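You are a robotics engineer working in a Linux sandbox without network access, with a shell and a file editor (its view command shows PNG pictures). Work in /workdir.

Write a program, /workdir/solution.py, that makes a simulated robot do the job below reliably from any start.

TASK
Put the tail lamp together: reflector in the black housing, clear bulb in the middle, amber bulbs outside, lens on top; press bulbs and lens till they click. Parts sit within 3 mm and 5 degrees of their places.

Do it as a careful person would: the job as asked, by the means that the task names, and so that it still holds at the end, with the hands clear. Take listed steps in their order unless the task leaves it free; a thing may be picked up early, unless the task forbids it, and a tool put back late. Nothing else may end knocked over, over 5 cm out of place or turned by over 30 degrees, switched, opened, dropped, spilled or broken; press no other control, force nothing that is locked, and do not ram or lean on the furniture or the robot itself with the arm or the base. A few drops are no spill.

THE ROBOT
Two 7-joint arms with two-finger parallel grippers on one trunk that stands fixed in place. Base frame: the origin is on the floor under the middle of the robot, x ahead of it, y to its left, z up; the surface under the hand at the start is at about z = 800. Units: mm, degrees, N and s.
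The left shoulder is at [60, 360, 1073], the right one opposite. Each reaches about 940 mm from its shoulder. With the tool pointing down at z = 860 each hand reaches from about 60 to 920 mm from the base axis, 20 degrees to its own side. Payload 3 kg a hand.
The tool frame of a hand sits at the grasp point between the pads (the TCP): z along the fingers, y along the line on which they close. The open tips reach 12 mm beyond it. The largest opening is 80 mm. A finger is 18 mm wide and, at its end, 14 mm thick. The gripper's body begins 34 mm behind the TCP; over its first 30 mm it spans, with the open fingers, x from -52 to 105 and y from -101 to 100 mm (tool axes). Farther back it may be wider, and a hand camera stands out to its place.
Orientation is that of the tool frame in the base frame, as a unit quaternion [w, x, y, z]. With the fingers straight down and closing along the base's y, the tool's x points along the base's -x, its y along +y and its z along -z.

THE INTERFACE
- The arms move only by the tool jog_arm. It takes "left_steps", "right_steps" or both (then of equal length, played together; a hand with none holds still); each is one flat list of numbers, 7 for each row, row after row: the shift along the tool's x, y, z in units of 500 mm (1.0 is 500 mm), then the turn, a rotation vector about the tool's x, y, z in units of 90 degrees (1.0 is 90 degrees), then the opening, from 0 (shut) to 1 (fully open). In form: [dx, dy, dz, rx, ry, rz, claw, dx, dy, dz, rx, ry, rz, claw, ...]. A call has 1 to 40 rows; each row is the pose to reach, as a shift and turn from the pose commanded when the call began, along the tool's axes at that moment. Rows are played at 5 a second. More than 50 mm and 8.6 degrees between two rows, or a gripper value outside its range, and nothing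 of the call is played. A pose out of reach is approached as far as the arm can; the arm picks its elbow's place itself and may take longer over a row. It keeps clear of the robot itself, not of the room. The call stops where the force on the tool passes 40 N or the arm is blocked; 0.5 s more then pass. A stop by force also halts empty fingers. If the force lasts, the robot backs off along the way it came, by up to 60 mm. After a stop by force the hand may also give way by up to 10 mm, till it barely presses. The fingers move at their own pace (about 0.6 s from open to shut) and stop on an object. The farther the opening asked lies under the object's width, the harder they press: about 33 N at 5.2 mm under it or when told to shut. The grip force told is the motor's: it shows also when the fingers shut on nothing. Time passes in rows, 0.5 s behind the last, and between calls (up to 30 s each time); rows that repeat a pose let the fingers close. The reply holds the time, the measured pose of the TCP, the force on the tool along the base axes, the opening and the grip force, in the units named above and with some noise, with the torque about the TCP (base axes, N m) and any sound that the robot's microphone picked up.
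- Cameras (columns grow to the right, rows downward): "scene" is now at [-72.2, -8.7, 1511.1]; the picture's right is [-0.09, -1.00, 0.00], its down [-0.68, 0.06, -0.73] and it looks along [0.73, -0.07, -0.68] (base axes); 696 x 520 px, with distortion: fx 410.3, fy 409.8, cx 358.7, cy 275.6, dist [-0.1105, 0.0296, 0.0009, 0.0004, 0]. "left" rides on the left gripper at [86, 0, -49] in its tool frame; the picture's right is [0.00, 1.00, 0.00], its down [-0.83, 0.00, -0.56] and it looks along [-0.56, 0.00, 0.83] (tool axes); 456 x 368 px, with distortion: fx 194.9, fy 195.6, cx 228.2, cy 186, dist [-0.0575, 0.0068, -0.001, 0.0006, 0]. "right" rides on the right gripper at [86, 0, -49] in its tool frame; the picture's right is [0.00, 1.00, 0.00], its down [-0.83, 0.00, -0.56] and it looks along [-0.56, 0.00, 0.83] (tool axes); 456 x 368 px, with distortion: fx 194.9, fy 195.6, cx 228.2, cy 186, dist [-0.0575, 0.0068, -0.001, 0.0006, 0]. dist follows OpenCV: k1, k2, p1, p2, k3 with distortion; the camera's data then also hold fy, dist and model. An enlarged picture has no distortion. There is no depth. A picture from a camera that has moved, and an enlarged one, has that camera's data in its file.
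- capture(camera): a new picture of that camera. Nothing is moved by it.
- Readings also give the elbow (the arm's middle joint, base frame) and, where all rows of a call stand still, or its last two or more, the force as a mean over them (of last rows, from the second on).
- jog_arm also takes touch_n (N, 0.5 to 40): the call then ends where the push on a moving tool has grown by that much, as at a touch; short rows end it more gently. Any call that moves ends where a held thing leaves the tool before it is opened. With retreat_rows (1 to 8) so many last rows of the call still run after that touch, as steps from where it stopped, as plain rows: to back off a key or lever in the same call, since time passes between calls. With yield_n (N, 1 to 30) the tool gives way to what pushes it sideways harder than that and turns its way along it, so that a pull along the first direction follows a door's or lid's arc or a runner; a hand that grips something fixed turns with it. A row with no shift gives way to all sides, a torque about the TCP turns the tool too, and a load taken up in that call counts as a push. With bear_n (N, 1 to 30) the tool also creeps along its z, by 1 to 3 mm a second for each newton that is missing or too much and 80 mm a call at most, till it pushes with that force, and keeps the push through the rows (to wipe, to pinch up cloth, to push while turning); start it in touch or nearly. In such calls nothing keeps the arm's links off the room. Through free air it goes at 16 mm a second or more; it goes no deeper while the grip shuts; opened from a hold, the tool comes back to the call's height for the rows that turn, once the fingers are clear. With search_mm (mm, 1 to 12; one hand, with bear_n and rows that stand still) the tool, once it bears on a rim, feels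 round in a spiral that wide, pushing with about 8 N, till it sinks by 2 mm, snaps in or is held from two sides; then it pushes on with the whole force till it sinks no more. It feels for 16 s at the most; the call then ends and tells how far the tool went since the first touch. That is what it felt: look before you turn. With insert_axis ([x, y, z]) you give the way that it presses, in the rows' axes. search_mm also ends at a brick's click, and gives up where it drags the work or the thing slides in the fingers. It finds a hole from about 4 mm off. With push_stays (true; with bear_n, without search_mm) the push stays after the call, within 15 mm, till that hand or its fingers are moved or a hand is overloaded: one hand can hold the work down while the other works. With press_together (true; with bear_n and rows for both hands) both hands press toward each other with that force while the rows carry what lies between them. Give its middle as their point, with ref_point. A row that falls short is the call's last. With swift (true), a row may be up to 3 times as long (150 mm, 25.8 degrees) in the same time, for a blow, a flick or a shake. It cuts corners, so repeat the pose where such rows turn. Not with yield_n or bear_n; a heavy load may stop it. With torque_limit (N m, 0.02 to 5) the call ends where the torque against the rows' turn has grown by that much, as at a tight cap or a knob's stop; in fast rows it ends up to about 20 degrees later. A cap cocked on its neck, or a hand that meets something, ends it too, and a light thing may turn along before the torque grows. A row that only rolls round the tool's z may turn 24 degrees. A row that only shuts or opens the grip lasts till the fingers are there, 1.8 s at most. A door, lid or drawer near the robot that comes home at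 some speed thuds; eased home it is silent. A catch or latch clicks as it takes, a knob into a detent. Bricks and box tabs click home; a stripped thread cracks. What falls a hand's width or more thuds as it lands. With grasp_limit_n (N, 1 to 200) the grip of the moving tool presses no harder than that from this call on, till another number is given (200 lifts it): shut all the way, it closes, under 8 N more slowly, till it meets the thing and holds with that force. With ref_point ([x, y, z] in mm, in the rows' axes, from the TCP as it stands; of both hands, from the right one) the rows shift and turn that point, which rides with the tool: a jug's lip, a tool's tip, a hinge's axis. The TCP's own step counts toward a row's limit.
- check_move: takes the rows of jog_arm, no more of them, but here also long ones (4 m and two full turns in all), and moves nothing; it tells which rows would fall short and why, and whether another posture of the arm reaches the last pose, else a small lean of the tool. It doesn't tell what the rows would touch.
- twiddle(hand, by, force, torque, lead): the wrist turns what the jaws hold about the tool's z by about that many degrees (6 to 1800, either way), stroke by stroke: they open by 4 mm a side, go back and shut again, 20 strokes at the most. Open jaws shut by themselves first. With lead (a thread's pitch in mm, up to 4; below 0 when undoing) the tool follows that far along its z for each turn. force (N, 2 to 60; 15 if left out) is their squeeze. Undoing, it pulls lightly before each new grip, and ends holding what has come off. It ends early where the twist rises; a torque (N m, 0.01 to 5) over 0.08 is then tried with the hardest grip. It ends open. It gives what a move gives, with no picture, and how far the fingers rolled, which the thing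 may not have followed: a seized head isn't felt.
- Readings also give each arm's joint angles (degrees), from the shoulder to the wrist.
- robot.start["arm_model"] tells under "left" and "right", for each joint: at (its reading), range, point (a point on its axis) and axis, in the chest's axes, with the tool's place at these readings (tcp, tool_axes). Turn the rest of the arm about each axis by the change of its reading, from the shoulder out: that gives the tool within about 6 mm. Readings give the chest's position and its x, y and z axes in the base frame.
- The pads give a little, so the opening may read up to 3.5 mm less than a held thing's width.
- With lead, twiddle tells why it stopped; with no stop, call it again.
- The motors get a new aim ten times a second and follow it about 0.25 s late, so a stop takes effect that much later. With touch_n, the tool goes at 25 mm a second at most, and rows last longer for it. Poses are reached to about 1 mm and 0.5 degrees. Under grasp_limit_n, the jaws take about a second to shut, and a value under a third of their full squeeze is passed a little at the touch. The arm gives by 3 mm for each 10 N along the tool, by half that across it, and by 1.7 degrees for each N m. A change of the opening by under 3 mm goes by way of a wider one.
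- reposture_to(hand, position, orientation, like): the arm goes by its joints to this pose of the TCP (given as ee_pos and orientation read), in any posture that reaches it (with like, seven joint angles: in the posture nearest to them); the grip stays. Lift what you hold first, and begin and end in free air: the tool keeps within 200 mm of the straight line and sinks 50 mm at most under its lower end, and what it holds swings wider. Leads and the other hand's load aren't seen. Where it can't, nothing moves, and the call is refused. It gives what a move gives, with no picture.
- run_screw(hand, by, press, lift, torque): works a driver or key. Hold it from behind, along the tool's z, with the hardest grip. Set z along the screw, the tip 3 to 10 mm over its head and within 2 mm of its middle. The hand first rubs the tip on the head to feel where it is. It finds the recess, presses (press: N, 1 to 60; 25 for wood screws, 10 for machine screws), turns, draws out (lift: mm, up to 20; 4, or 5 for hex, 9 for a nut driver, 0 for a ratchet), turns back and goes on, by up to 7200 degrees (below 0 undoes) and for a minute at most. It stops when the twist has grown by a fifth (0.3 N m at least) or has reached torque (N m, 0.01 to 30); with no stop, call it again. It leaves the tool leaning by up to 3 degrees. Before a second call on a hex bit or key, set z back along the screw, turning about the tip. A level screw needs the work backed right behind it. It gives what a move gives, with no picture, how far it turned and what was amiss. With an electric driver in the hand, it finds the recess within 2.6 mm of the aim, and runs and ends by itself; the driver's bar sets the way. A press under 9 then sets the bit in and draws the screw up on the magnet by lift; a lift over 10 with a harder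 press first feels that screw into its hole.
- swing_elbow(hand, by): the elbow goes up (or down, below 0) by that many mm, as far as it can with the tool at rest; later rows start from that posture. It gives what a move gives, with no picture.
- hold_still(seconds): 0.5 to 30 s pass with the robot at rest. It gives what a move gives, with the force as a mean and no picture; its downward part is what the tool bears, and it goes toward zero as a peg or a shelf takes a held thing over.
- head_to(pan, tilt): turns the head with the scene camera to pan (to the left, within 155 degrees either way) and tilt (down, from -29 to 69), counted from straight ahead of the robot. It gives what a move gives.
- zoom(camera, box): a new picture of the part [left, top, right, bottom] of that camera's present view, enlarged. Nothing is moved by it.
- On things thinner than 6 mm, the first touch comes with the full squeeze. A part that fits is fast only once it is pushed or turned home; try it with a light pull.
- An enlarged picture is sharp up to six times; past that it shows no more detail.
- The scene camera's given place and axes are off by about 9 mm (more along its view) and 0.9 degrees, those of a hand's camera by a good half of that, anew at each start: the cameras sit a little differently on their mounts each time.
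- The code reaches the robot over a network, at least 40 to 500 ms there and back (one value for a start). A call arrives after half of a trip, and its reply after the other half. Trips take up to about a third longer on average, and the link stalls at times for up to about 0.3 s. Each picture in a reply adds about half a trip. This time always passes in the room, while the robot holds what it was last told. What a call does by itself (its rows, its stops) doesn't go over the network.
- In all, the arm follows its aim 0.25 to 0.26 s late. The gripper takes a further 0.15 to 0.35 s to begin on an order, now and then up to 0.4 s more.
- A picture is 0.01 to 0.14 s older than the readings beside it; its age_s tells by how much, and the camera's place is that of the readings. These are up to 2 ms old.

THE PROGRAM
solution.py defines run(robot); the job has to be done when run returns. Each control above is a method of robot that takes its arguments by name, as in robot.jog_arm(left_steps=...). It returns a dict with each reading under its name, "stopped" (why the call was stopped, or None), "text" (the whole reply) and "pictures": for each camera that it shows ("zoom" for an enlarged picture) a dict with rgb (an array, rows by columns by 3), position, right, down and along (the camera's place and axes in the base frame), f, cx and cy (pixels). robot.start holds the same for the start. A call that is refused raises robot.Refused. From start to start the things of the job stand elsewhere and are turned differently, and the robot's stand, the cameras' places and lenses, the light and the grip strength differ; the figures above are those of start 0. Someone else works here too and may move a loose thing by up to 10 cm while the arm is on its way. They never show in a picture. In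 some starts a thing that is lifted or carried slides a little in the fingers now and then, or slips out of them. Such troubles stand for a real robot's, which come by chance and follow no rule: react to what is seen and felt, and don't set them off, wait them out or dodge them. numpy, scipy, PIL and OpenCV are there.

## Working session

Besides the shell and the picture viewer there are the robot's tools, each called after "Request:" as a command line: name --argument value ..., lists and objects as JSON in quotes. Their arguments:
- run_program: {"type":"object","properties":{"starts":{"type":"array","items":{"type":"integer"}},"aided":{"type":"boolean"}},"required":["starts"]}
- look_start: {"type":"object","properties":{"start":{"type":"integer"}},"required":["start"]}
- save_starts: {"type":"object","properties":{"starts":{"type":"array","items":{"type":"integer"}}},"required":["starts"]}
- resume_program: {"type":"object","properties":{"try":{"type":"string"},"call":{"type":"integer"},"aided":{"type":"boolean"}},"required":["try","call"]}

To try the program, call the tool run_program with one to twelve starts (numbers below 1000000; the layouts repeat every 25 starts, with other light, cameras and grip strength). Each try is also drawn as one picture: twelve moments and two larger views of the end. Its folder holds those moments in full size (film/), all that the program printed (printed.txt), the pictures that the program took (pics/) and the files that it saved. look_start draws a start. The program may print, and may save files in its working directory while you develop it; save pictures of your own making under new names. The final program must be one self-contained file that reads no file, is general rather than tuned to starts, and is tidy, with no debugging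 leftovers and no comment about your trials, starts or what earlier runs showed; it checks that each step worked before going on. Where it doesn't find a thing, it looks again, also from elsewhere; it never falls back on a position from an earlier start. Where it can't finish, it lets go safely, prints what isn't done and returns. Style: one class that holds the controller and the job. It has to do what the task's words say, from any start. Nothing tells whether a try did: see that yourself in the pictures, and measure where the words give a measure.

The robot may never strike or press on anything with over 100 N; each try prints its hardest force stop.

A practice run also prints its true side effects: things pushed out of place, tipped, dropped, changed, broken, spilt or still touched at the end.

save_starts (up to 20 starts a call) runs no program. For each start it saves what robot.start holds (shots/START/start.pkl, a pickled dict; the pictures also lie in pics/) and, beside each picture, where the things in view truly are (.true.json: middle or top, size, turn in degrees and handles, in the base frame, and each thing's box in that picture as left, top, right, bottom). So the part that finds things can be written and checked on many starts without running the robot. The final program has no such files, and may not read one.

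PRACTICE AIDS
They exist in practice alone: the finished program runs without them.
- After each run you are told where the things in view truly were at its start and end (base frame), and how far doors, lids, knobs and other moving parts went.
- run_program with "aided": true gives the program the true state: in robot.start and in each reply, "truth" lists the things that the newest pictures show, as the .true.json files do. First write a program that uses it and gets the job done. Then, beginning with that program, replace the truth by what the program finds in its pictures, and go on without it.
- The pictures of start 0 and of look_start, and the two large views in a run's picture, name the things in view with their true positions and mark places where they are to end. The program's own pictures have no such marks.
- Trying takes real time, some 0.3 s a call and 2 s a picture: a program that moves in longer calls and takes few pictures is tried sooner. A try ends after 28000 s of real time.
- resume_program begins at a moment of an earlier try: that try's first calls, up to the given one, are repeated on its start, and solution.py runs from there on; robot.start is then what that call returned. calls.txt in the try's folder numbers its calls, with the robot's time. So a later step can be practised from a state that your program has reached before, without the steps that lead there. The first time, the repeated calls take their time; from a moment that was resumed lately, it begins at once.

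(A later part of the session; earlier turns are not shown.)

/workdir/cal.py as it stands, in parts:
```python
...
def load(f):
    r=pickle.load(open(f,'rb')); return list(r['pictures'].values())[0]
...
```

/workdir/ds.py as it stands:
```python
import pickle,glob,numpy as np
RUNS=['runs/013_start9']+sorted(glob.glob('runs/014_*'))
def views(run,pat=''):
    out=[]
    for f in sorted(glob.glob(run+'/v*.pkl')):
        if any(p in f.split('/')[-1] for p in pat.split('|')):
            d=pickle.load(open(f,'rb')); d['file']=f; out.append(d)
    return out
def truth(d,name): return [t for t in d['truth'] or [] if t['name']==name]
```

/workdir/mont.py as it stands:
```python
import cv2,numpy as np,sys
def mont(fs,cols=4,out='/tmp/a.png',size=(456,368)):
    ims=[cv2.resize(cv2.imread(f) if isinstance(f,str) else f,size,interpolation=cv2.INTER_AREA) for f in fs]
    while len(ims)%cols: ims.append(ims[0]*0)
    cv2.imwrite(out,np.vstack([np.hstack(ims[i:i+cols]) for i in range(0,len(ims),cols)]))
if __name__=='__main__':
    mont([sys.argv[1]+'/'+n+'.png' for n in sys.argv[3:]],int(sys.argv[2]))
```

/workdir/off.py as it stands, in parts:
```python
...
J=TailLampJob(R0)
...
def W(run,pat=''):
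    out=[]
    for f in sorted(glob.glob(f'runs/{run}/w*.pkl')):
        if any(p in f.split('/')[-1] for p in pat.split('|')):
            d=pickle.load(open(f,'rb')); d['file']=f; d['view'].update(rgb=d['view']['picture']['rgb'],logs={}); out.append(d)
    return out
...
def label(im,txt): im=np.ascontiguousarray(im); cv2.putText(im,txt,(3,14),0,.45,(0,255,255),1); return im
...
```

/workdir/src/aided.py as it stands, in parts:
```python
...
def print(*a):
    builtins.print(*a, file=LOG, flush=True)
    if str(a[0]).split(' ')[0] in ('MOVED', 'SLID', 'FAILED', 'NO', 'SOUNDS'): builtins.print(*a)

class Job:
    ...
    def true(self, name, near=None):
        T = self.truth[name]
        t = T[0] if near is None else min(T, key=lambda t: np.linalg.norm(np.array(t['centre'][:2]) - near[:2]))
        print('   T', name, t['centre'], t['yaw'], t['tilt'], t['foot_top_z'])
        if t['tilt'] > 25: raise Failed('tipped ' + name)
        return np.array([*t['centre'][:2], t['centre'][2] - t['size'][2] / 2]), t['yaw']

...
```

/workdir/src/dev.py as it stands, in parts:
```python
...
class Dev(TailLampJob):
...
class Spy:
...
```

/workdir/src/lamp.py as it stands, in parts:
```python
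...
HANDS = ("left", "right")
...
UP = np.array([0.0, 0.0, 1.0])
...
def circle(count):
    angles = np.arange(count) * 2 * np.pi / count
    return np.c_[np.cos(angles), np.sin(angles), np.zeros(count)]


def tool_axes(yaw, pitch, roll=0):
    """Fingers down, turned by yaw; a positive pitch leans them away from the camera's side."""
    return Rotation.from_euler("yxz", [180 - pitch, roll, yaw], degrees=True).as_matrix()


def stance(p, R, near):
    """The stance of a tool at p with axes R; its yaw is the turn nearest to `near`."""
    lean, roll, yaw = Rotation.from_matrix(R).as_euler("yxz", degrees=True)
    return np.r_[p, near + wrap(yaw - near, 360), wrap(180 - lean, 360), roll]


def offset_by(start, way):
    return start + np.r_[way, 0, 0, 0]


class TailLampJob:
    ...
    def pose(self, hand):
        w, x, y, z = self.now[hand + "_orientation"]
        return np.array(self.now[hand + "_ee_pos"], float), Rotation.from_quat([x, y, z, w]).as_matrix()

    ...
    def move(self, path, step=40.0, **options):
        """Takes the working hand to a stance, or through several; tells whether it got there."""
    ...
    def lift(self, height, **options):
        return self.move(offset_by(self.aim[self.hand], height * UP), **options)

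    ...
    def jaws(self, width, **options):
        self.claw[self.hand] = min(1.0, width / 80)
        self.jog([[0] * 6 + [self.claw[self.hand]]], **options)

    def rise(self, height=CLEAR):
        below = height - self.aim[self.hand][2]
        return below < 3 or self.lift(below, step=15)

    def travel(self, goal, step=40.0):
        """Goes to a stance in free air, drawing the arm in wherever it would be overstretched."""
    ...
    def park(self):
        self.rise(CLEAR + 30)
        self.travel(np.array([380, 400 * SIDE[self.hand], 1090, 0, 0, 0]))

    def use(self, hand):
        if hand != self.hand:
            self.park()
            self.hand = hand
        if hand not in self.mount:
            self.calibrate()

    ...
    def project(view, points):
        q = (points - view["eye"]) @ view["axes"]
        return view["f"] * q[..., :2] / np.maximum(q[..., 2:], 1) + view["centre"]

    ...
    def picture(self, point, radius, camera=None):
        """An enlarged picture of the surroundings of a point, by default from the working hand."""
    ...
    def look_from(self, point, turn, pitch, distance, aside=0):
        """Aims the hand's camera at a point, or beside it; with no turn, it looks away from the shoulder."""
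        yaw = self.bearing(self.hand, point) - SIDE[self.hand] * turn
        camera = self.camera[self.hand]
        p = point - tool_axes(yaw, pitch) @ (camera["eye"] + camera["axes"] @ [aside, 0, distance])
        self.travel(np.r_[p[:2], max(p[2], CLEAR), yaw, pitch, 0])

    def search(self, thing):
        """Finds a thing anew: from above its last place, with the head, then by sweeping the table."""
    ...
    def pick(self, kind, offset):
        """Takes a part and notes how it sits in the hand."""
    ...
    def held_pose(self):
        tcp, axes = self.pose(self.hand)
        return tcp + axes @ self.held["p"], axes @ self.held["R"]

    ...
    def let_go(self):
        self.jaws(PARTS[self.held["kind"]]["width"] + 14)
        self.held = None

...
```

View /tmp/a.png

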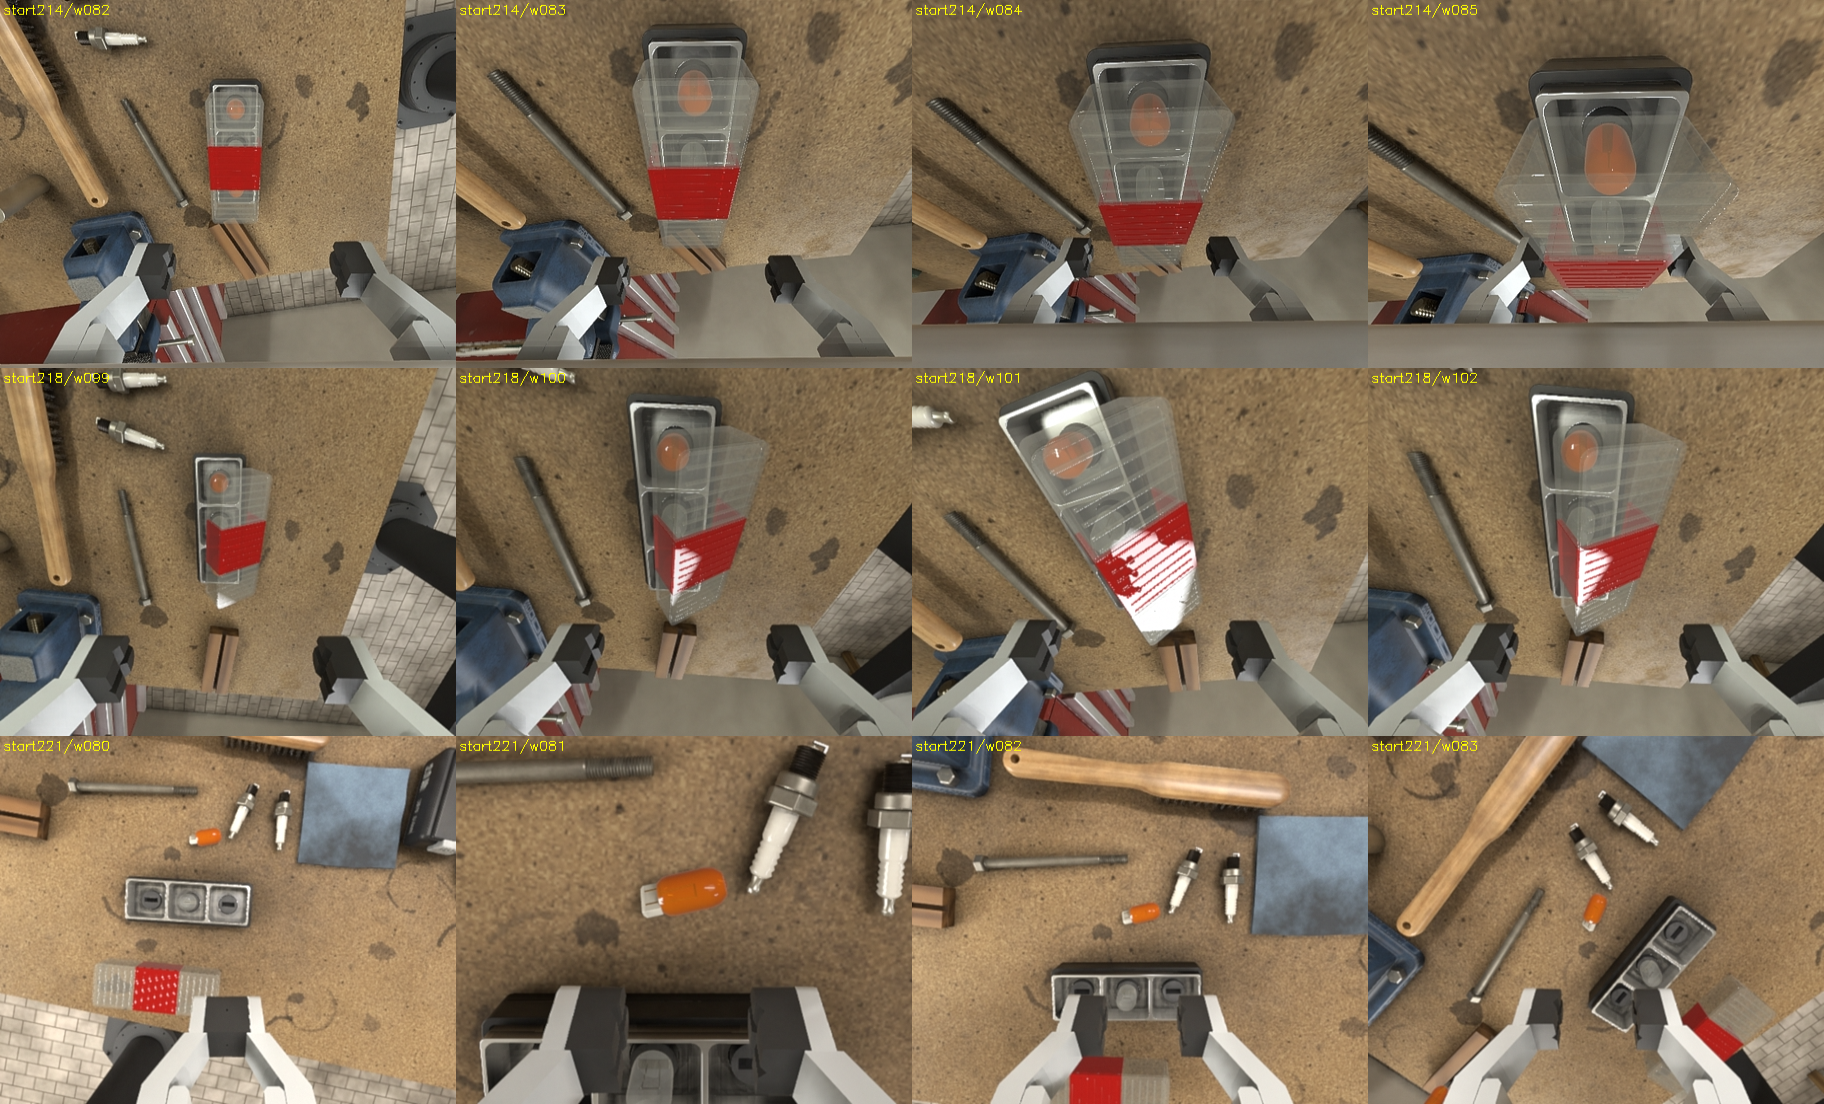

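```bash
cd /workdir && cat > src/exp6.py <<'EOF'

def run(robot):
    job = Dev(Spy(robot))
    for job.hand in HANDS: job.park()
    job.hand = 'right'; job.jaws(20)
    spot = np.array([640., -180, 800])
    # side view of the gripper from the other hand
    job.travel(np.array([500, -150, 1050, 0, 0, 0.]))
    job.hand = 'left'; job.travel(np.array([500, 200, 1080, 90, 56, 0.]))
    job.picture(np.array([500, -150, 1120.]), 150); job.park(); job.hand = 'right'
    for yaw, pitch in ((0, 20), (0, 30), (0, 40), (0, 50), (180, -40), (180, -50), (180, -60), (180, -70)):
        job.travel(np.r_[SPOT, 930, yaw, pitch, 0])
        job.move(np.r_[SPOT, 875, yaw, pitch, 0], step=10, touch_n=4)
        job.lift(-80, step=2.5, touch_n=3)
        p, R = job.pose('right')
        print(yaw, pitch, stance(p, R, yaw).round(1), job.now['right_wrist_force'], job.now['right_moment'], job.now['stopped'] and job.now['stopped'][:60], job.now['right_joint angles'])
        job.picture(p, 200, 'scene') if 'scene' in job.camera else None
    job.park()
SPOT = (660, -470)
EOF
cat src/lamp.py src/dev.py src/exp6.py > solution.py; python -m py_compile solution.py; python - <<'EOF'
import json,glob
for s in (0,21,18):
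    f=glob.glob(f'/workdir/shots/{s}/pics/*scene*.true.json') or glob.glob(f'/workdir/shots/{s}/**/*scene*.true.json',recursive=True)
    t=json.load(open(f[0])); t=t if isinstance(t,list) else t.get('things',t)
    print(s,[(x['name'],x.get('centre'),x.get('size')) for x in t if x.get('centre') and x['centre'][0]<900])
EOF
```

```text
0 [('tail lamp housing', [746.0, -118.0, 812.0], [160.0, 58.0, 24.0]), ('lamp reflector', [610.0, -29.0, 813.0], [151.0, 49.0, 26.0]), ('amber bulb', [812.0, 66.0, 830.0], [20.0, 20.0, 41.0]), ('clear bulb', [813.0, 22.0, 830.0], [20.0, 20.0, 41.0]), ('amber bulb', [810.0, 110.0, 830.0], [20.0, 20.0, 41.0]), ('tail lamp lens', [612.0, -200.0, 815.0], [160.0, 58.0, 31.0]), ('bulb block', [812.0, 66.0, 809.0], [124.0, 44.0, 18.0]), ('used spark plug', [840.0, -251.0, 810.0], [24.0, 21.0, 75.0]), ('new spark plug', [840.0, -303.0, 810.0], [24.0, 21.0, 75.0]), ('long engine bolt', [839.0, -110.0, 808.0], [160.0, 17.0, 20.0])]
21 [('tail lamp housing', [711.0, -161.0, 812.0], [160.0, 58.0, 24.0]), ('lamp reflector', [631.0, 87.0, 813.0], [151.0, 49.0, 26.0]), ('amber bulb', [770.0, 109.0, 830.0], [20.0, 20.0, 41.0]), ('clear bulb', [772.0, 65.0, 830.0], [20.0, 20.0, 41.0]), ('amber bulb', [769.0, 153.0, 830.0], [20.0, 20.0, 41.0]), ('tail lamp lens', [590.0, -143.0, 815.0], [160.0, 58.0, 31.0]), ('new spark plug', [840.0, -253.0, 810.0], [24.0, 21.0, 75.0]), ('used spark plug', [840.0, -201.0, 810.0], [24.0, 21.0, 75.0]), ('blue rag', [866.0, -342.0, 803.0], None), ('long engine bolt', [839.0, -60.0, 808.0], [160.0, 17.0, 20.0]), ('battery pack latch', [844.0, -450.0, 831.0], None), ('bulb block', [770.0, 109.0, 809.0], [124.0, 44.0, 18.0])]
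18 [('tail lamp housing', [732.0, -165.0, 812.0], [160.0, 58.0, 24.0]), ('lamp reflector', [628.0, 35.0, 813.0], [151.0, 49.0, 26.0]), ('amber bulb', [710.0, 68.0, 830.0], [20.0, 20.0, 41.0]), ('clear bulb', [709.0, 24.0, 830.0], [20.0, 20.0, 41.0]), ('amber bulb', [711.0, 112.0, 830.0], [20.0, 20.0, 41.0]), ('tail lamp lens', [614.0, -250.0, 815.0], [160.0, 58.0, 31.0]), ('bulb block', [710.0, 68.0, 809.0], [124.0, 44.0, 18.0]), ('used spark plug', [840.0, -251.0, 810.0], [24.0, 21.0, 75.0]), ('new spark plug', [840.0, -303.0, 810.0], [24.0, 21.0, 75.0]), ('long engine bolt', [839.0, -110.0, 808.0], [160.0, 17.0, 20.0])]
```

Request:
look_start --start 21

```text
time_s: 0.0
left_ee_pos: [522.0, 251.7, 1137.0]
left_orientation: [0.0, 0.0, 1.0, 0.0]
left_wrist_force: [-0.7, 0.5, -0.2]
left_moment: [-0.01, -0.02, 0.02]
left_opening: 79.8
left_finger_force: 0.0
left_joint angles: [7.7, -15.1, 5.0, 125.3, 1.4, 69.8, 12.0]
left_elbow: [55.8, 354.6, 1399.4]
right_ee_pos: [613.5, -233.4, 1069.1]
right_orientation: [0.0, 0.0, 1.0, 0.0]
right_wrist_force: [-0.1, 0.8, 0.5]
right_moment: [0.04, 0.04, -0.01]
right_opening: 80.1
right_finger_force: 0.0
right_joint angles: [8.0, 3.6, 5.0, 114.4, -0.4, 62.1, 13.2]
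right_elbow: [159.6, -339.3, 1385.7]
chest position: [-0.0, -0.0, 1073.0]
chest axes: [[1.0, -0.0002, 0.0], [0.0002, 1.0, 0.0], [0.0, 0.0, 1.0]]
head pan, tilt: [-6.4, 43.2]
pictures: runs/027_start21/pics/000_scene.png, runs/027_start21/pics/000_right.png, runs/027_start21/pics/000_left.png
```

View /workdir/runs/027_start21/pics/000_scene.png

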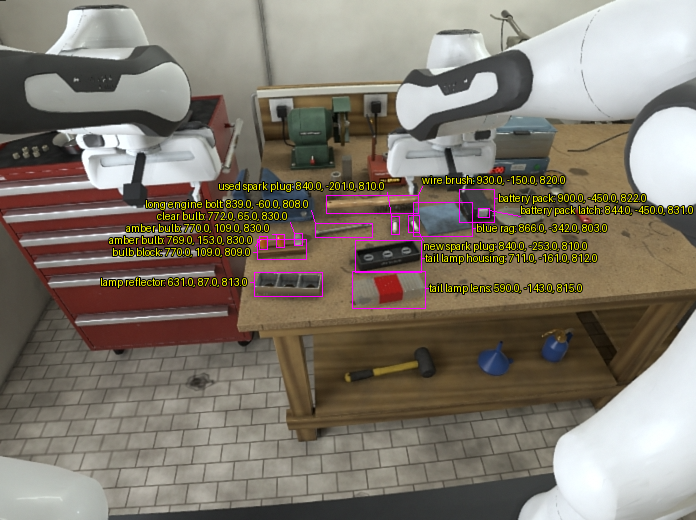

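Request:
run_program --starts '[21]' --aided true

```text
start 21: the program ran to its end; ended at 116 s after 48 calls; force stops 0; side effects: none; picture: runs/028_start21/film.png
truly, at the start (base frame, mm): tail lamp housing middle [711.0, -161.0, 812.0], turned -80.0 degrees; lamp reflector middle [631.0, 87.0, 813.0], turned 81.0 degrees; amber bulb middle [770.0, 109.0, 830.0], turned -88.0 degrees; clear bulb middle [772.0, 65.0, 830.0], turned -88.0 degrees; amber bulb middle [769.0, 153.0, 830.0], turned -88.0 degrees; tail lamp lens middle [590.0, -143.0, 815.0], turned -83.0 degrees; new spark plug middle [840.0, -253.0, 810.0], turned -82.0 degrees; used spark plug middle [840.0, -201.0, 810.0], turned -102.0 degrees; blue rag middle [866.0, -342.0, 803.0], its own corners [[794.0, -286.0, 803.0], [814.0, -414.0, 803.0], [940.0, -398.0, 805.0], [921.0, -270.0, 804.0]], 100% lying open; long engine bolt middle [839.0, -60.0, 808.0], turned -80.0 degrees; battery pack latch middle [844.0, -450.0, 831.0], turned to -0.0 degrees (shut 0.0, open 14.0); wire brush middle [930.0, -150.0, 820.0], turned -87.0 degrees; bulb block middle [770.0, 109.0, 809.0], turned -88.0 degrees; battery pack middle [900.0, -450.0, 822.0], turned -90.0 degrees
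truly, at the end (base frame, mm): tail lamp housing middle [711.0, -161.0, 812.0], turned -80.0 degrees; lamp reflector middle [631.0, 87.0, 813.0], turned 81.0 degrees; amber bulb middle [770.0, 109.0, 830.0], turned -88.0 degrees; clear bulb middle [772.0, 65.0, 830.0], turned -88.0 degrees; amber bulb middle [769.0, 153.0, 830.0], turned -88.0 degrees; tail lamp lens middle [590.0, -143.0, 815.0], turned -83.0 degrees
truly, parts that move: battery pack latch turns from 0 (shut) to 14 (open) degrees: -0 at the start, -0 to -0 on the way, -0 at the end
0 20 [ 660.5 -468.7  814.8    0.1   20.    -0. ] [0.2, -0.1, -0.4] [-0.01, 0.03, -0.01] stopped in row 10 (right hand): the force on the tool change [-14.0, 30.9, 5.1, 126.0, 14.0, 3.6, -24.0]
0 30 [ 659.1 -470.7  815.1   -0.2   30.     0.1] [0.2, 0.4, -0.1] [0.02, 0.01, -0.04] stopped in row 10 (right hand): the force on the tool change [-27.5, 34.0, 20.0, 129.4, 21.2, -12.1, -35.3]
0 40 [ 660.5 -470.1  824.1    0.1   40.1   -0.1] [-0.3, 0.3, -0.6] [-0.02, -0.02, 0.0] stopped in row 6 (right hand): the force on the tool changed [-42.1, 40.3, 34.4, 132.0, 16.7, -27.0, -39.8]
0 50 [ 661.3 -470.5  891.5    0.2   49.8    0.2] [0.3, 0.5, -0.7] [-0.02, 0.02, 0.01] None [-46.8, 33.9, 35.7, 137.3, 0.7, -33.1, -25.2]
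180 -40 [ 660.5 -470.   815.3  179.9  -39.9   -0.1] [-0.6, -0.2, 0.4] [-0.02, 0.01, -0.04] stopped in row 10 (right hand): the force on the tool change [-72.4, 56.8, 54.2, 117.5, -129.0, 18.7, -101.1]
180 -50 [ 660.5 -470.1  814.8  180.4  -50.3    0.2] [0.1, 0.6, -0.1] [-0.03, 0.0, -0.01] stopped in row 10 (right hand): the force on the tool change [-79.3, 65.8, 60.3, 118.9, -153.0, 23.4, -88.7]
180 -60 [ 660.7 -470.4  822.6  179.9  -59.7   -0.1] [-0.5, 0.6, -1.3] [0.0, -0.04, -0.02] stopped in row 7 (right hand): the force on the tool changed [-92.3, 89.6, 68.3, 122.8, -163.8, 31.7, -104.4]
180 -70 [ 660.2 -471.4  907.1  180.5  -69.    -0.2] [0.0, 0.4, 0.5] [0.0, 0.0, 0.04] None [-99.8, 99.1, 76.1, 128.4, -164.3, 33.1, -114.4]
```

```bash
cd /workdir && cut -c1-330 runs/028_start21/log.txt | tail -22; python - <<'EOF'
from off import *
d=W('028_start21')[0]; v=d['view']; im=v['rgb'][...,::-1].copy()
im=cv2.resize(im,None,fx=2.5,fy=2.5,interpolation=cv2.INTER_CUBIC)
tcp=np.array([500,-150,1050.]); R=tool_axes(0,0)
for q in ([0,0,0],[0,0,12],[-52,0,-34],[105,0,-34],[105,0,-64],[-52,0,-64],[86,0,-49]):
    u=J.project(v,tcp+R@q)*2.5; cv2.circle(im,tuple(int(a) for a in u),4,(0,0,255),-1)
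cv2.imwrite('/tmp/a.png',im)
EOF
```

```text
    63.7 r  [660.7, -470.4, 916.4] F [0.0, 0.3, 0.6] M [0.02, 0.0, -0.02] op 20.0 0.0 q47 110.0 -80.0   
    67.1 r  [659.6, -470.4, 930.0] F [-0.6, 0.3, 0.3] M [-0.02, 0.0, 0.0] op 20.0 0.0 q47 123.9 -114.6   
    70.1 r {'touch_n': 4} [660.0, -469.6, 875.1] F [0.4, 0.2, 1.1] M [0.0, 0.01, -0.01] op 20.0 0.1 q47 120.9 -105.8   
    74.1 r {'touch_n': 3} [660.5, -469.8, 834.5] F [0.5, -0.2, -0.6] M [-0.01, 0.01, 0.02] op 20.0 0.0 q47 118.6 -101.7   
    76.6 r {'touch_n': 3} [660.5, -470.0, 815.3] F [-0.6, -0.2, 0.4] M [-0.02, 0.01, -0.04] op 20.0 0.1 q47 117.5 -101.1 stopped in row 10 (right hand): the forc  
    78.5 r  [659.3, -469.7, 900.1] F [0.3, 0.4, 0.3] M [0.0, 0.02, -0.02] op 20.0 0.1 q47 122.2 -108.5   
    79.7 r  [659.4, -469.6, 930.1] F [-0.3, -1.2, -0.3] M [-0.01, 0.0, 0.02] op 20.0 0.0 q47 123.3 -91.8   
    82.7 r {'touch_n': 4} [660.3, -469.8, 874.3] F [-0.2, 0.7, -0.1] M [-0.02, 0.01, 0.02] op 20.0 0.0 q47 121.7 -90.0   
    86.7 r {'touch_n': 3} [660.3, -470.3, 835.2] F [0.2, -0.2, -0.4] M [-0.03, 0.01, 0.0] op 20.0 0.0 q47 120.1 -89.5   
    89.3 r {'touch_n': 3} [660.5, -470.1, 814.8] F [0.1, 0.6, -0.1] M [-0.03, 0.0, -0.01] op 20.0 0.0 q47 118.9 -88.7 stopped in row 10 (right hand): the forc  
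    91.3 r  [661.0, -470.4, 899.8] F [-0.4, 1.0, 0.4] M [0.02, -0.04, -0.01] op 20.0 0.1 q47 122.2 -90.4   
    92.4 r  [659.4, -469.7, 929.8] F [0.7, 0.0, -0.2] M [-0.02, -0.02, -0.01] op 20.0 0.1 q47 125.8 -83.2   
    95.4 r {'touch_n': 4} [660.1, -470.4, 874.5] F [0.6, 0.0, 0.4] M [-0.03, 0.01, -0.01] op 20.0 0.1 q47 124.1 -82.5   
    99.4 r {'touch_n': 3} [660.2, -470.4, 834.9] F [-0.3, -0.1, 0.1] M [0.0, 0.01, 0.0] op 20.0 0.0 q47 123.1 -97.7   
    101.3 r {'touch_n': 3} [660.7, -470.4, 822.6] F [-0.5, 0.6, -1.3] M [0.0, -0.04, -0.02] op 20.0 0.0 q47 122.8 -104.4 stopped in row 7 (right hand): the force  
    103.3 r  [660.6, -470.6, 899.8] F [0.3, -0.4, -0.3] M [0.01, 0.0, 0.02] op 20.0 0.1 q47 127.2 -104.3   
    104.5 r  [659.1, -471.2, 929.9] F [0.1, -0.6, 0.2] M [-0.01, 0.05, -0.01] op 20.0 0.0 q47 130.0 -112.1   
    105.6 r {'touch_n': 4} [659.4, -470.2, 919.7] F [0.6, -0.6, -0.5] M [-0.02, -0.03, -0.02] op 20.0 0.0 q47 129.3 -114.8   ['row 2 (row 2: joint 2, 5 at its end (1 is at the shoulder); short by 8.0 mm and 1.0 degrees)']
    107.6 r {'touch_n': 3} [660.2, -471.4, 907.1] F [0.0, 0.4, 0.5] M [0.0, 0.0, 0.04] op 20.0 0.0 q47 128.4 -114.4   ['row 7 (row 7: joint 2, 5 at its end (1 is at the shoulder); short by 5.0 mm and 1.0 degrees)']
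    108.7 r  [660.9, -470.4, 929.0] F [-0.6, 0.2, -0.5] M [-0.04, 0.04, -0.02] op 20.0 0.0 q47 129.3 -110.8   
    112.1 r  [520.2, -436.2, 1010.9] F [0.1, -0.8, -0.3] M [0.02, -0.01, 0.0] op 20.0 0.0 q47 134.3 -41.2   
    115.5 r  [381.0, -400.9, 1091.4] F [0.6, 0.4, -0.1] M [0.01, 0.02, -0.02] op 20.0 0.0 q47 147.7 44.4   
```

View /tmp/a.png

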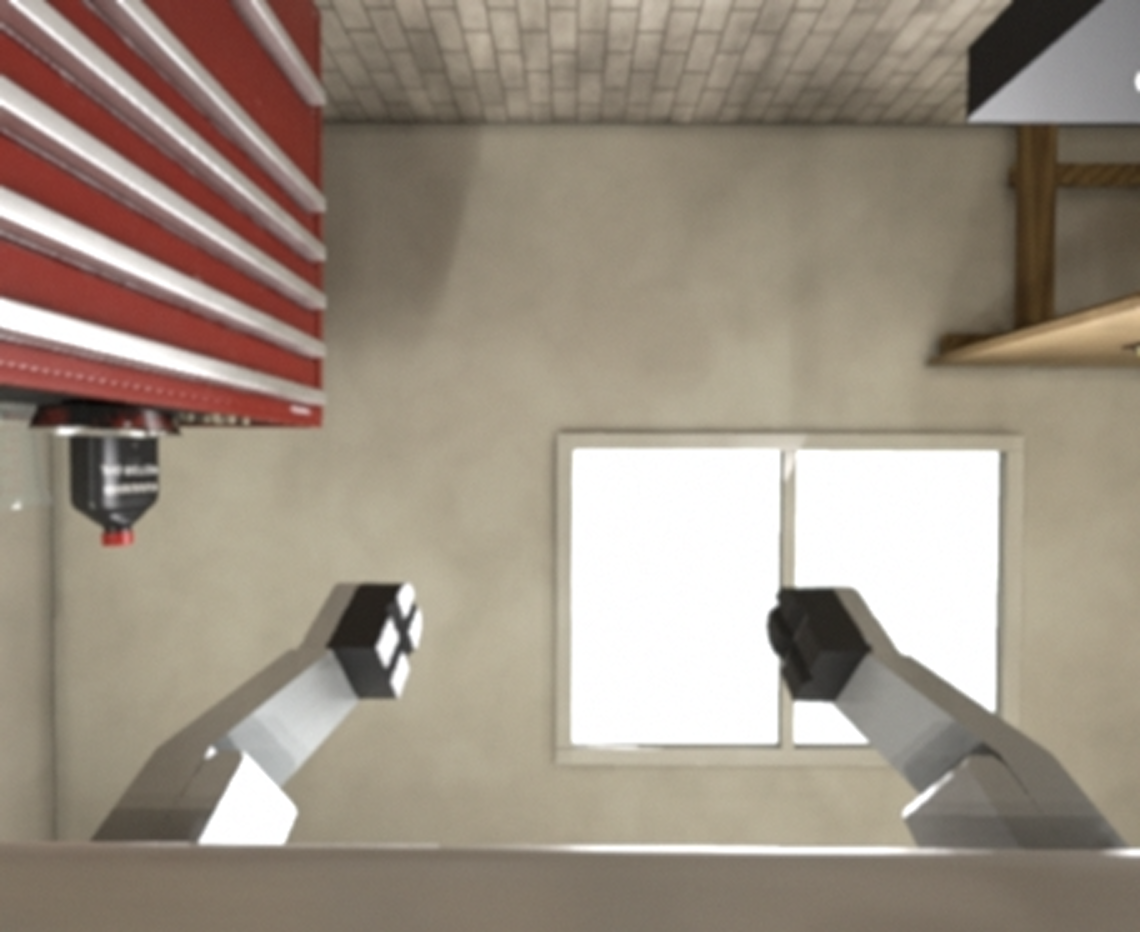

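```bash
cd /workdir && grep -h -A6 "^> sits_in_lamp (\(amber\|clear\)" runs/02[0456]*/log.txt | grep "match \(amber\|clear\)" | awk '{print $2, $6}' | sort | uniq -c | awk '{printf "%s%s×%s ", $2,$3,$1}'; cat > src/exp7.py <<'EOF'

def run(robot):
    job = Dev(Spy(robot)); job.stack.append('x')
    rng = np.random.default_rng(int(abs(sum(robot.start['right_ee_pos'])) * 10))
    for job.hand in HANDS: job.park()
    for thing in ("lamp", "reflector", "amber", "clear", "lens"): job.search(thing)
    job.use('right')
    for n, kind in enumerate(('clear', 'amber', 'amber')):
        job.pick(kind, 0); home = job.held['home']
        lamp = job.known['lamp'][0]
        if n == 2:
            spot = job.known['lens'][0] + [20, -170, 0]
            tcp, axes = job.pose(job.hand); p, R = job.held_pose()
            goal = np.r_[spot[:2], job.table[job.hand] + tcp[2] - p[2], home[3:]]
            if job.hand == 'left': goal[:2] = (lamp[:2] + home[:2]) / 2
            job.travel(offset_by(goal, 60 * UP)); job.move(offset_by(goal, 5 * UP), step=15); job.lift(-9, step=1, touch_n=1.5)
            p = job.held_pose()[0]; job.let_go(); job.rise()
        else:
            f = (0, rng.uniform(.2, 1))[n] if rng.uniform() < .5 else rng.uniform(0, 1)
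            job.travel(np.r_[home[:2] * (1 - f) + lamp[:2] * f, 900, home[3:]])
            p = job.held_pose()[0]; p[2] = 800; job.let_go()
        job.stack.append('drop' + kind)
        for turn in (120, 40):
            job.look_from(p, turn, -turn / 6, 260); job.picture(p, 170)
        job.stack.pop()
        print(kind, p.round(), [(t['centre'], t['tilt']) for t in job.robot.truth if kind in t['name']])
        if n == 1: job.known.pop('amber'); job.fitted = []; job.known['amber'] = job.known['clear'][0] * 0 + ROW[0], ROW[1]
        if n == 0:
            a, row = job.known['amber']; d = row[:, 0] * np.sign(row[:, 0] @ (a - job.known['clear'][0])); ROW = (a + 44 * d, row)
    job.park()
EOF
cat src/lamp.py src/dev.py src/exp7.py > solution.py; python -m py_compile solution.py
```

```text
amber(0.21×1 
```

Request:
run_program --starts '[230,231,232,233,234,235]' --aided true

```text
start 230: the program ran to its end; ended at 184 s after 100 calls; force stops 0; side effects: none; picture: runs/029_start230/film.png
truly, at the start (base frame, mm): tail lamp housing middle [746.0, -209.0, 812.0], turned -87.0 degrees; lamp reflector middle [658.0, -98.0, 813.0], turned 92.0 degrees; amber bulb middle [779.0, -35.0, 830.0], turned -94.0 degrees; clear bulb middle [776.0, -79.0, 830.0], turned -94.0 degrees; amber bulb middle [783.0, 9.0, 830.0], turned -94.0 degrees; tail lamp lens middle [659.0, -407.0, 815.0], turned -103.0 degrees; new spark plug middle [840.0, -403.0, 810.0], turned -82.0 degrees; used spark plug middle [840.0, -351.0, 810.0], turned -102.0 degrees; blue rag middle [866.0, -492.0, 803.0], its own corners [[794.0, -436.0, 803.0], [814.0, -564.0, 803.0], [940.0, -548.0, 805.0], [921.0, -420.0, 804.0]], 100% lying open; long engine bolt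 middle [839.0, -210.0, 808.0], turned -80.0 degrees; bulb block middle [779.0, -35.0, 809.0], turned -94.0 degrees; battery pack latch middle [844.0, -600.0, 831.0], turned to -0.0 degrees (shut 0.0, open 14.0); wire brush middle [930.0, -300.0, 820.0], turned -87.0 degrees
truly, at the end (base frame, mm): tail lamp housing middle [746.0, -209.0, 812.0], turned -87.0 degrees; lamp reflector middle [658.0, -98.0, 813.0], turned 92.0 degrees; amber bulb middle [751.0, -231.0, 818.0], turned -61.0 degrees; clear bulb middle [756.0, -143.0, 826.0], turned -123.0 degrees; amber bulb middle [675.0, -590.0, 820.0], turned -81.0 degrees; tail lamp lens middle [659.0, -407.0, 815.0], turned -103.0 degrees
truly, parts that move: battery pack latch turns from 0 (shut) to 14 (open) degrees: -0 at the start, -0 to -0 on the way, -0 at the end; vice jaw slides from 0 (shut) to 60 (open) mm: 36 at the start, 36 to 36 on the way, 36 at the end; vice handle turns from 0 (shut) to 5400 (open) degrees: 3240 at the start, 3240 to 3240 on the way, 3240 at the end; spark plug tester button slides from 0 (shut) to 3 (open) mm: -0 at the start, -0 to -0 on the way, -0 at the end; contact arm of the spark plug tester turns from 0 (shut) to 108 (open) degrees: 108 at the start, 108 to 108 on the way, 108 at the end
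clear [ 765. -142.  800.] [([756.0, -143.0, 826.0], 52)]
amber [ 750. -211.  800.] [([751.0, -231.0, 818.0], 90), ([783.0, 9.0, 830.0], 0)]
amber [ 675. -591.  801.] [([751.0, -231.0, 818.0], 90), ([675.0, -590.0, 820.0], 0)]

start 231: the program ran to its end; ended at 121 s after 84 calls; force stops 0; side effects: none; picture: runs/029_start231/film.png
truly, at the start (base frame, mm): tail lamp housing middle [770.0, -143.0, 812.0], turned -60.0 degrees; lamp reflector middle [648.0, 93.0, 813.0], turned -87.0 degrees; amber bulb middle [764.0, 88.0, 830.0], turned -105.0 degrees; clear bulb middle [752.0, 45.0, 830.0], turned -105.0 degrees; amber bulb middle [775.0, 130.0, 830.0], turned -105.0 degrees; tail lamp lens middle [660.0, -213.0, 815.0], turned -90.0 degrees; bulb block middle [764.0, 88.0, 809.0], turned -105.0 degrees
truly, at the end (base frame, mm): tail lamp housing middle [770.0, -143.0, 812.0], turned -60.0 degrees; lamp reflector middle [648.0, 93.0, 813.0], turned -87.0 degrees; amber bulb middle [858.0, -14.0, 810.0], turned -17.0 degrees; clear bulb middle [753.0, -89.0, 827.0], turned -60.0 degrees; amber bulb middle [686.0, -383.0, 821.0], turned -104.0 degrees; tail lamp lens middle [660.0, -213.0, 815.0], turned -90.0 degrees
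truly, parts that move: battery pack latch turns from 0 (shut) to 14 (open) degrees: -0 at the start, -0 to -0 on the way, -0 at the end; spark plug tester button slides from 0 (shut) to 3 (open) mm: -0 at the start, -0 to -0 on the way, -0 at the end; vice jaw slides from 0 (shut) to 60 (open) mm: 36 at the start, 36 to 36 on the way, 36 at the end; vice handle turns from 0 (shut) to 5400 (open) degrees: 3240 at the start, 3240 to 3240 on the way, 3240 at the end; contact arm of the spark plug tester turns from 0 (shut) to 108 (open) degrees: 108 at the start, 108 to 108 on the way, 108 at the end
clear [770. -87. 800.] [([753.0, -89.0, 827.0], 90)]
amber [768.  -4. 800.] [([858.0, -14.0, 810.0], 90), ([775.0, 130.0, 830.0], 0)]
amber [ 686. -383.  800.] [([858.0, -14.0, 810.0], 90), ([686.0, -383.0, 821.0], 0)]

start 232: the program ran to its end; ended at 133 s after 84 calls; force stops 0; side effects: none; picture: runs/029_start232/film.png
truly, at the start (base frame, mm): tail lamp housing middle [723.0, -123.0, 812.0], turned -88.0 degrees; lamp reflector middle [628.0, 3.0, 813.0], turned -87.0 degrees; amber bulb middle [795.0, 60.0, 830.0], turned -61.0 degrees; clear bulb middle [817.0, 22.0, 830.0], turned -61.0 degrees; amber bulb middle [774.0, 99.0, 830.0], turned -61.0 degrees; tail lamp lens middle [596.0, -199.0, 815.0], turned -105.0 degrees; bulb block middle [795.0, 60.0, 809.0], turned -61.0 degrees; used spark plug middle [840.0, -251.0, 810.0], turned -102.0 degrees; new spark plug middle [840.0, -303.0, 810.0], turned -82.0 degrees; long engine bolt middle [839.0, -110.0, 808.0], turned -80.0 degrees; blue rag middle [866.0, -392.0, 803.0], its own corners [[794.0, -336.0, 803.0], [814.0, -464.0, 803.0], [940.0, -448.0, 805.0], [921.0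, -320.0, 804.0]], 100% lying open; wire brush middle [930.0, -200.0, 820.0], turned -87.0 degrees; vice jaw middle [950.0, 144.0, 868.0], slid to 36.0 (shut 0.0, open 60.0); vice handle middle [950.0, 153.0, 852.0], turned to 3240.0 degrees (shut 0.0, open 5400.0); battery pack latch middle [844.0, -500.0, 831.0], turned to -0.0 degrees (shut 0.0, open 14.0); battery pack middle [900.0, -500.0, 822.0], turned -90.0 degrees
truly, at the end (base frame, mm): tail lamp housing middle [723.0, -123.0, 812.0], turned -88.0 degrees; lamp reflector middle [628.0, 3.0, 813.0], turned -87.0 degrees; amber bulb middle [736.0, -99.0, 828.0], turned -61.0 degrees; clear bulb middle [764.0, -62.0, 820.0], turned -61.0 degrees; amber bulb middle [622.0, -362.0, 821.0], turned -61.0 degrees; tail lamp lens middle [596.0, -199.0, 815.0], turned -105.0 degrees
truly, parts that move: vice jaw slides from 0 (shut) to 60 (open) mm: 36 at the start, 36 to 36 on the way, 36 at the end; vice handle turns from 0 (shut) to 5400 (open) degrees: 3240 at the start, 3240 to 3240 on the way, 3240 at the end; battery pack latch turns from 0 (shut) to 14 (open) degrees: -0 at the start, -0 to -0 on the way, -0 at the end; spark plug tester button slides from 0 (shut) to 3 (open) mm: -0 at the start, -0 to -0 on the way, -0 at the end; contact arm of the spark plug tester turns from 0 (shut) to 108 (open) degrees: 108 at the start, 108 to 108 on the way, 108 at the end
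clear [764. -63. 800.] [([764.0, -62.0, 820.0], 0)]
amber [736. -99. 800.] [([736.0, -99.0, 828.0], 0), ([774.0, 99.0, 830.0], 0)]
amber [ 623. -364.  799.] [([736.0, -99.0, 828.0], 0), ([622.0, -362.0, 821.0], 0)]

start 233: the program ran to its end; ended at 146 s after 88 calls; force stops 0; side effects: lamp bulb right broken; picture: runs/029_start233/film.png
truly, at the start (base frame, mm): tail lamp housing middle [753.0, -101.0, 812.0], turned 140.0 degrees; lamp reflector middle [615.0, -136.0, 813.0], turned 122.0 degrees; amber bulb middle [700.0, 71.0, 830.0], turned -39.0 degrees; clear bulb middle [734.0, 43.0, 830.0], turned -39.0 degrees; amber bulb middle [666.0, 99.0, 830.0], turned -39.0 degrees; tail lamp lens middle [751.0, -325.0, 815.0], turned -58.0 degrees; vice jaw middle [711.0, 208.0, 868.0], slid to 36.0 (shut 0.0, open 60.0); vice handle middle [705.0, 214.0, 852.0], turned to 3240.0 degrees (shut 0.0, open 5400.0); parts scale tare button middle [671.0, 509.0, 979.0], slid to -0.0 (shut 0.0, open 2.0); bulb block middle [700.0, 71.0, 809.0], turned -39.0 degrees; parts scale middle [693.0, 608.0, 969.0], turned -45.0 degrees; long engine bolt middle [812.0, -49.0, 808.0], turned -35.0 degrees; drive boss middle [933.0, 85.0, 837.0], turned -45.0 degrees; used spark plug middle [913.0, -149.0, 810.0], turned -57.0 degrees
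truly, at the end (base frame, mm): tail lamp housing middle [753.0, -101.0, 812.0], turned 140.0 degrees; lamp reflector middle [615.0, -136.0, 813.0], turned 122.0 degrees; amber bulb middle [776.0, -66.0, 810.0], turned 65.0 degrees; clear bulb middle [732.0, 45.0, 830.0], turned -39.0 degrees; amber bulb middle [10465.0, -279.0, -59980.0], turned -39.0 degrees; tail lamp lens middle [751.0, -325.0, 815.0], turned -58.0 degrees; parts scale tare button middle [671.0, 509.0, 979.0], slid to -0.0 (shut 0.0, open 2.0); steel parts dish middle [481.0, 707.0, 981.0], turned -45.0 degrees; top tool cabinet drawer middle [517.0, 687.0, 872.0], slid to 0.0 (shut 0.0, open 375.0); parts scale middle [693.0, 608.0, 969.0], turned -45.0 degrees; vice jaw middle [711.0, 208.0, 868.0], slid to 36.0 (shut 0.0, open 60.0); vice handle middle [705.0, 214.0, 852.0], turned to 3240.0 degrees (shut 0.0, open 5400.0); second tool cabinet drawer middle [517.0, 687.0, 779.0], slid to 0.0 (shut 0.0, open 375.0)
truly, parts that move: vice jaw slides from 0 (shut) to 60 (open) mm: 36 at the start, 36 to 36 on the way, 36 at the end; vice handle turns from 0 (shut) to 5400 (open) degrees: 3240 at the start, 3240 to 3240 on the way, 3240 at the end; parts scale tare button slides from 0 (shut) to 2 (open) mm: -0 at the start, -0 to -0 on the way, -0 at the end; top tool cabinet drawer slides from 0 (shut) to 375 (open) mm: 0 at the start, 0 to 0 on the way, 0 at the end; second tool cabinet drawer slides from 0 (shut) to 375 (open) mm: 0 at the start, 0 to 0 on the way, 0 at the end; battery pack latch turns from 0 (shut) to 14 (open) degrees: -0 at the start, -0 to -0 on the way, -0 at the end; contact arm of the spark plug tester turns from 0 (shut) to 108 (open) degrees: 108 at the start,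 108 to 108 on the way, 108 at the end
clear [734.  45. 800.] [([732.0, 45.0, 830.0], 0)]
amber [735. -35. 800.] [([776.0, -66.0, 810.0], 90), ([666.0, 99.0, 830.0], 0)]
amber [ 779. -495.  794.] [([776.0, -66.0, 810.0], 90), ([10465.0, -279.0, -59980.0], 0)]

start 234: the program ran to its end; ended at 159 s after 109 calls; force stops 0; side effects: none; picture: runs/029_start234/film.png
truly, at the start (base frame, mm): tail lamp housing middle [793.0, -98.0, 812.0], turned -92.0 degrees; lamp reflector middle [676.0, -60.0, 813.0], turned -122.0 degrees; amber bulb middle [799.0, 102.0, 830.0], turned -116.0 degrees; clear bulb middle [780.0, 63.0, 830.0], turned -116.0 degrees; amber bulb middle [819.0, 142.0, 830.0], turned -116.0 degrees; tail lamp lens middle [685.0, -241.0, 815.0], turned 112.0 degrees; bulb block middle [799.0, 102.0, 809.0], turned -116.0 degrees; vice jaw middle [1000.0, 194.0, 868.0], slid to 36.0 (shut 0.0, open 60.0); vice handle middle [1000.0, 203.0, 852.0], turned to 3240.0 degrees (shut 0.0, open 5400.0)
truly, at the end (base frame, mm): tail lamp housing middle [793.0, -98.0, 812.0], turned -92.0 degrees; lamp reflector middle [676.0, -60.0, 813.0], turned -122.0 degrees; amber bulb middle [799.0, -51.0, 827.0], turned 125.0 degrees; clear bulb middle [762.0, 5.0, 810.0], turned -118.0 degrees; amber bulb middle [809.0, 21.0, 821.0], turned -115.0 degrees; tail lamp lens middle [685.0, -241.0, 815.0], turned 112.0 degrees
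truly, parts that move: vice jaw slides from 0 (shut) to 60 (open) mm: 36 at the start, 36 to 36 on the way, 36 at the end; vice handle turns from 0 (shut) to 5400 (open) degrees: 3240 at the start, 3240 to 3240 on the way, 3240 at the end; battery pack latch turns from 0 (shut) to 14 (open) degrees: -0 at the start, -0 to -0 on the way, -0 at the end; spark plug tester button slides from 0 (shut) to 3 (open) mm: -0 at the start, -0 to -0 on the way, -0 at the end; contact arm of the spark plug tester turns from 0 (shut) to 108 (open) degrees: 108 at the start, 108 to 108 on the way, 108 at the end
clear [784.  -1. 800.] [([785.0, -1.0, 821.0], 0)]
amber [798. -90. 800.] [([799.0, -51.0, 827.0], 90), ([818.0, 142.0, 830.0], 0)]
amber [811.  20. 801.] [([799.0, -51.0, 827.0], 90), ([809.0, 21.0, 821.0], 0)]

start 235: the program ran to its end; ended at 139 s after 85 calls; force stops 0; side effects: none; picture: runs/029_start235/film.png
truly, at the start (base frame, mm): tail lamp housing middle [731.0, -115.0, 812.0], turned -89.0 degrees; lamp reflector middle [561.0, 13.0, 813.0], turned 82.0 degrees; amber bulb middle [647.0, 95.0, 830.0], turned -84.0 degrees; clear bulb middle [652.0, 51.0, 830.0], turned -84.0 degrees; amber bulb middle [642.0, 139.0, 830.0], turned -84.0 degrees; tail lamp lens middle [640.0, -181.0, 815.0], turned 100.0 degrees; bulb block middle [647.0, 95.0, 809.0], turned -84.0 degrees
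truly, at the end (base frame, mm): tail lamp housing middle [731.0, -115.0, 812.0], turned -89.0 degrees; lamp reflector middle [561.0, 13.0, 813.0], turned 82.0 degrees; amber bulb middle [682.0, 14.0, 821.0], turned -84.0 degrees; clear bulb middle [715.0, -86.0, 818.0], turned 2.0 degrees; amber bulb middle [667.0, -352.0, 821.0], turned -98.0 degrees; tail lamp lens middle [640.0, -181.0, 815.0], turned 100.0 degrees
truly, parts that move: battery pack latch turns from 0 (shut) to 14 (open) degrees: -0 at the start, -0 to -0 on the way, -0 at the end; spark plug tester button slides from 0 (shut) to 3 (open) mm: -0 at the start, -0 to -0 on the way, -0 at the end; vice jaw slides from 0 (shut) to 60 (open) mm: 36 at the start, 36 to 36 on the way, 36 at the end; vice handle turns from 0 (shut) to 5400 (open) degrees: 3240 at the start, 3240 to 3240 on the way, 3240 at the end; contact arm of the spark plug tester turns from 0 (shut) to 108 (open) degrees: 108 at the start, 108 to 108 on the way, 108 at the end
clear [714. -73. 800.] [([715.0, -86.0, 818.0], 90)]
amber [681.  13. 800.] [([682.0, 14.0, 821.0], 0), ([642.0, 139.0, 830.0], 0)]
amber [ 665. -352.  801.] [([682.0, 14.0, 821.0], 0), ([667.0, -352.0, 821.0], 0)]
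```

```bash
cd /workdir && python - <<'EOF'
from off import *
ims=[]
for r in range(230,236):
    for d in W(f'029_start{r}','drop')[:4]:
        ims.append(label(d['view']['rgb'][...,::-1].copy(),d['file'][9:32]))
mont(ims[:24],6,size=(320,258),out='/tmp/a.png')
EOF
```

```text
(no output)
```

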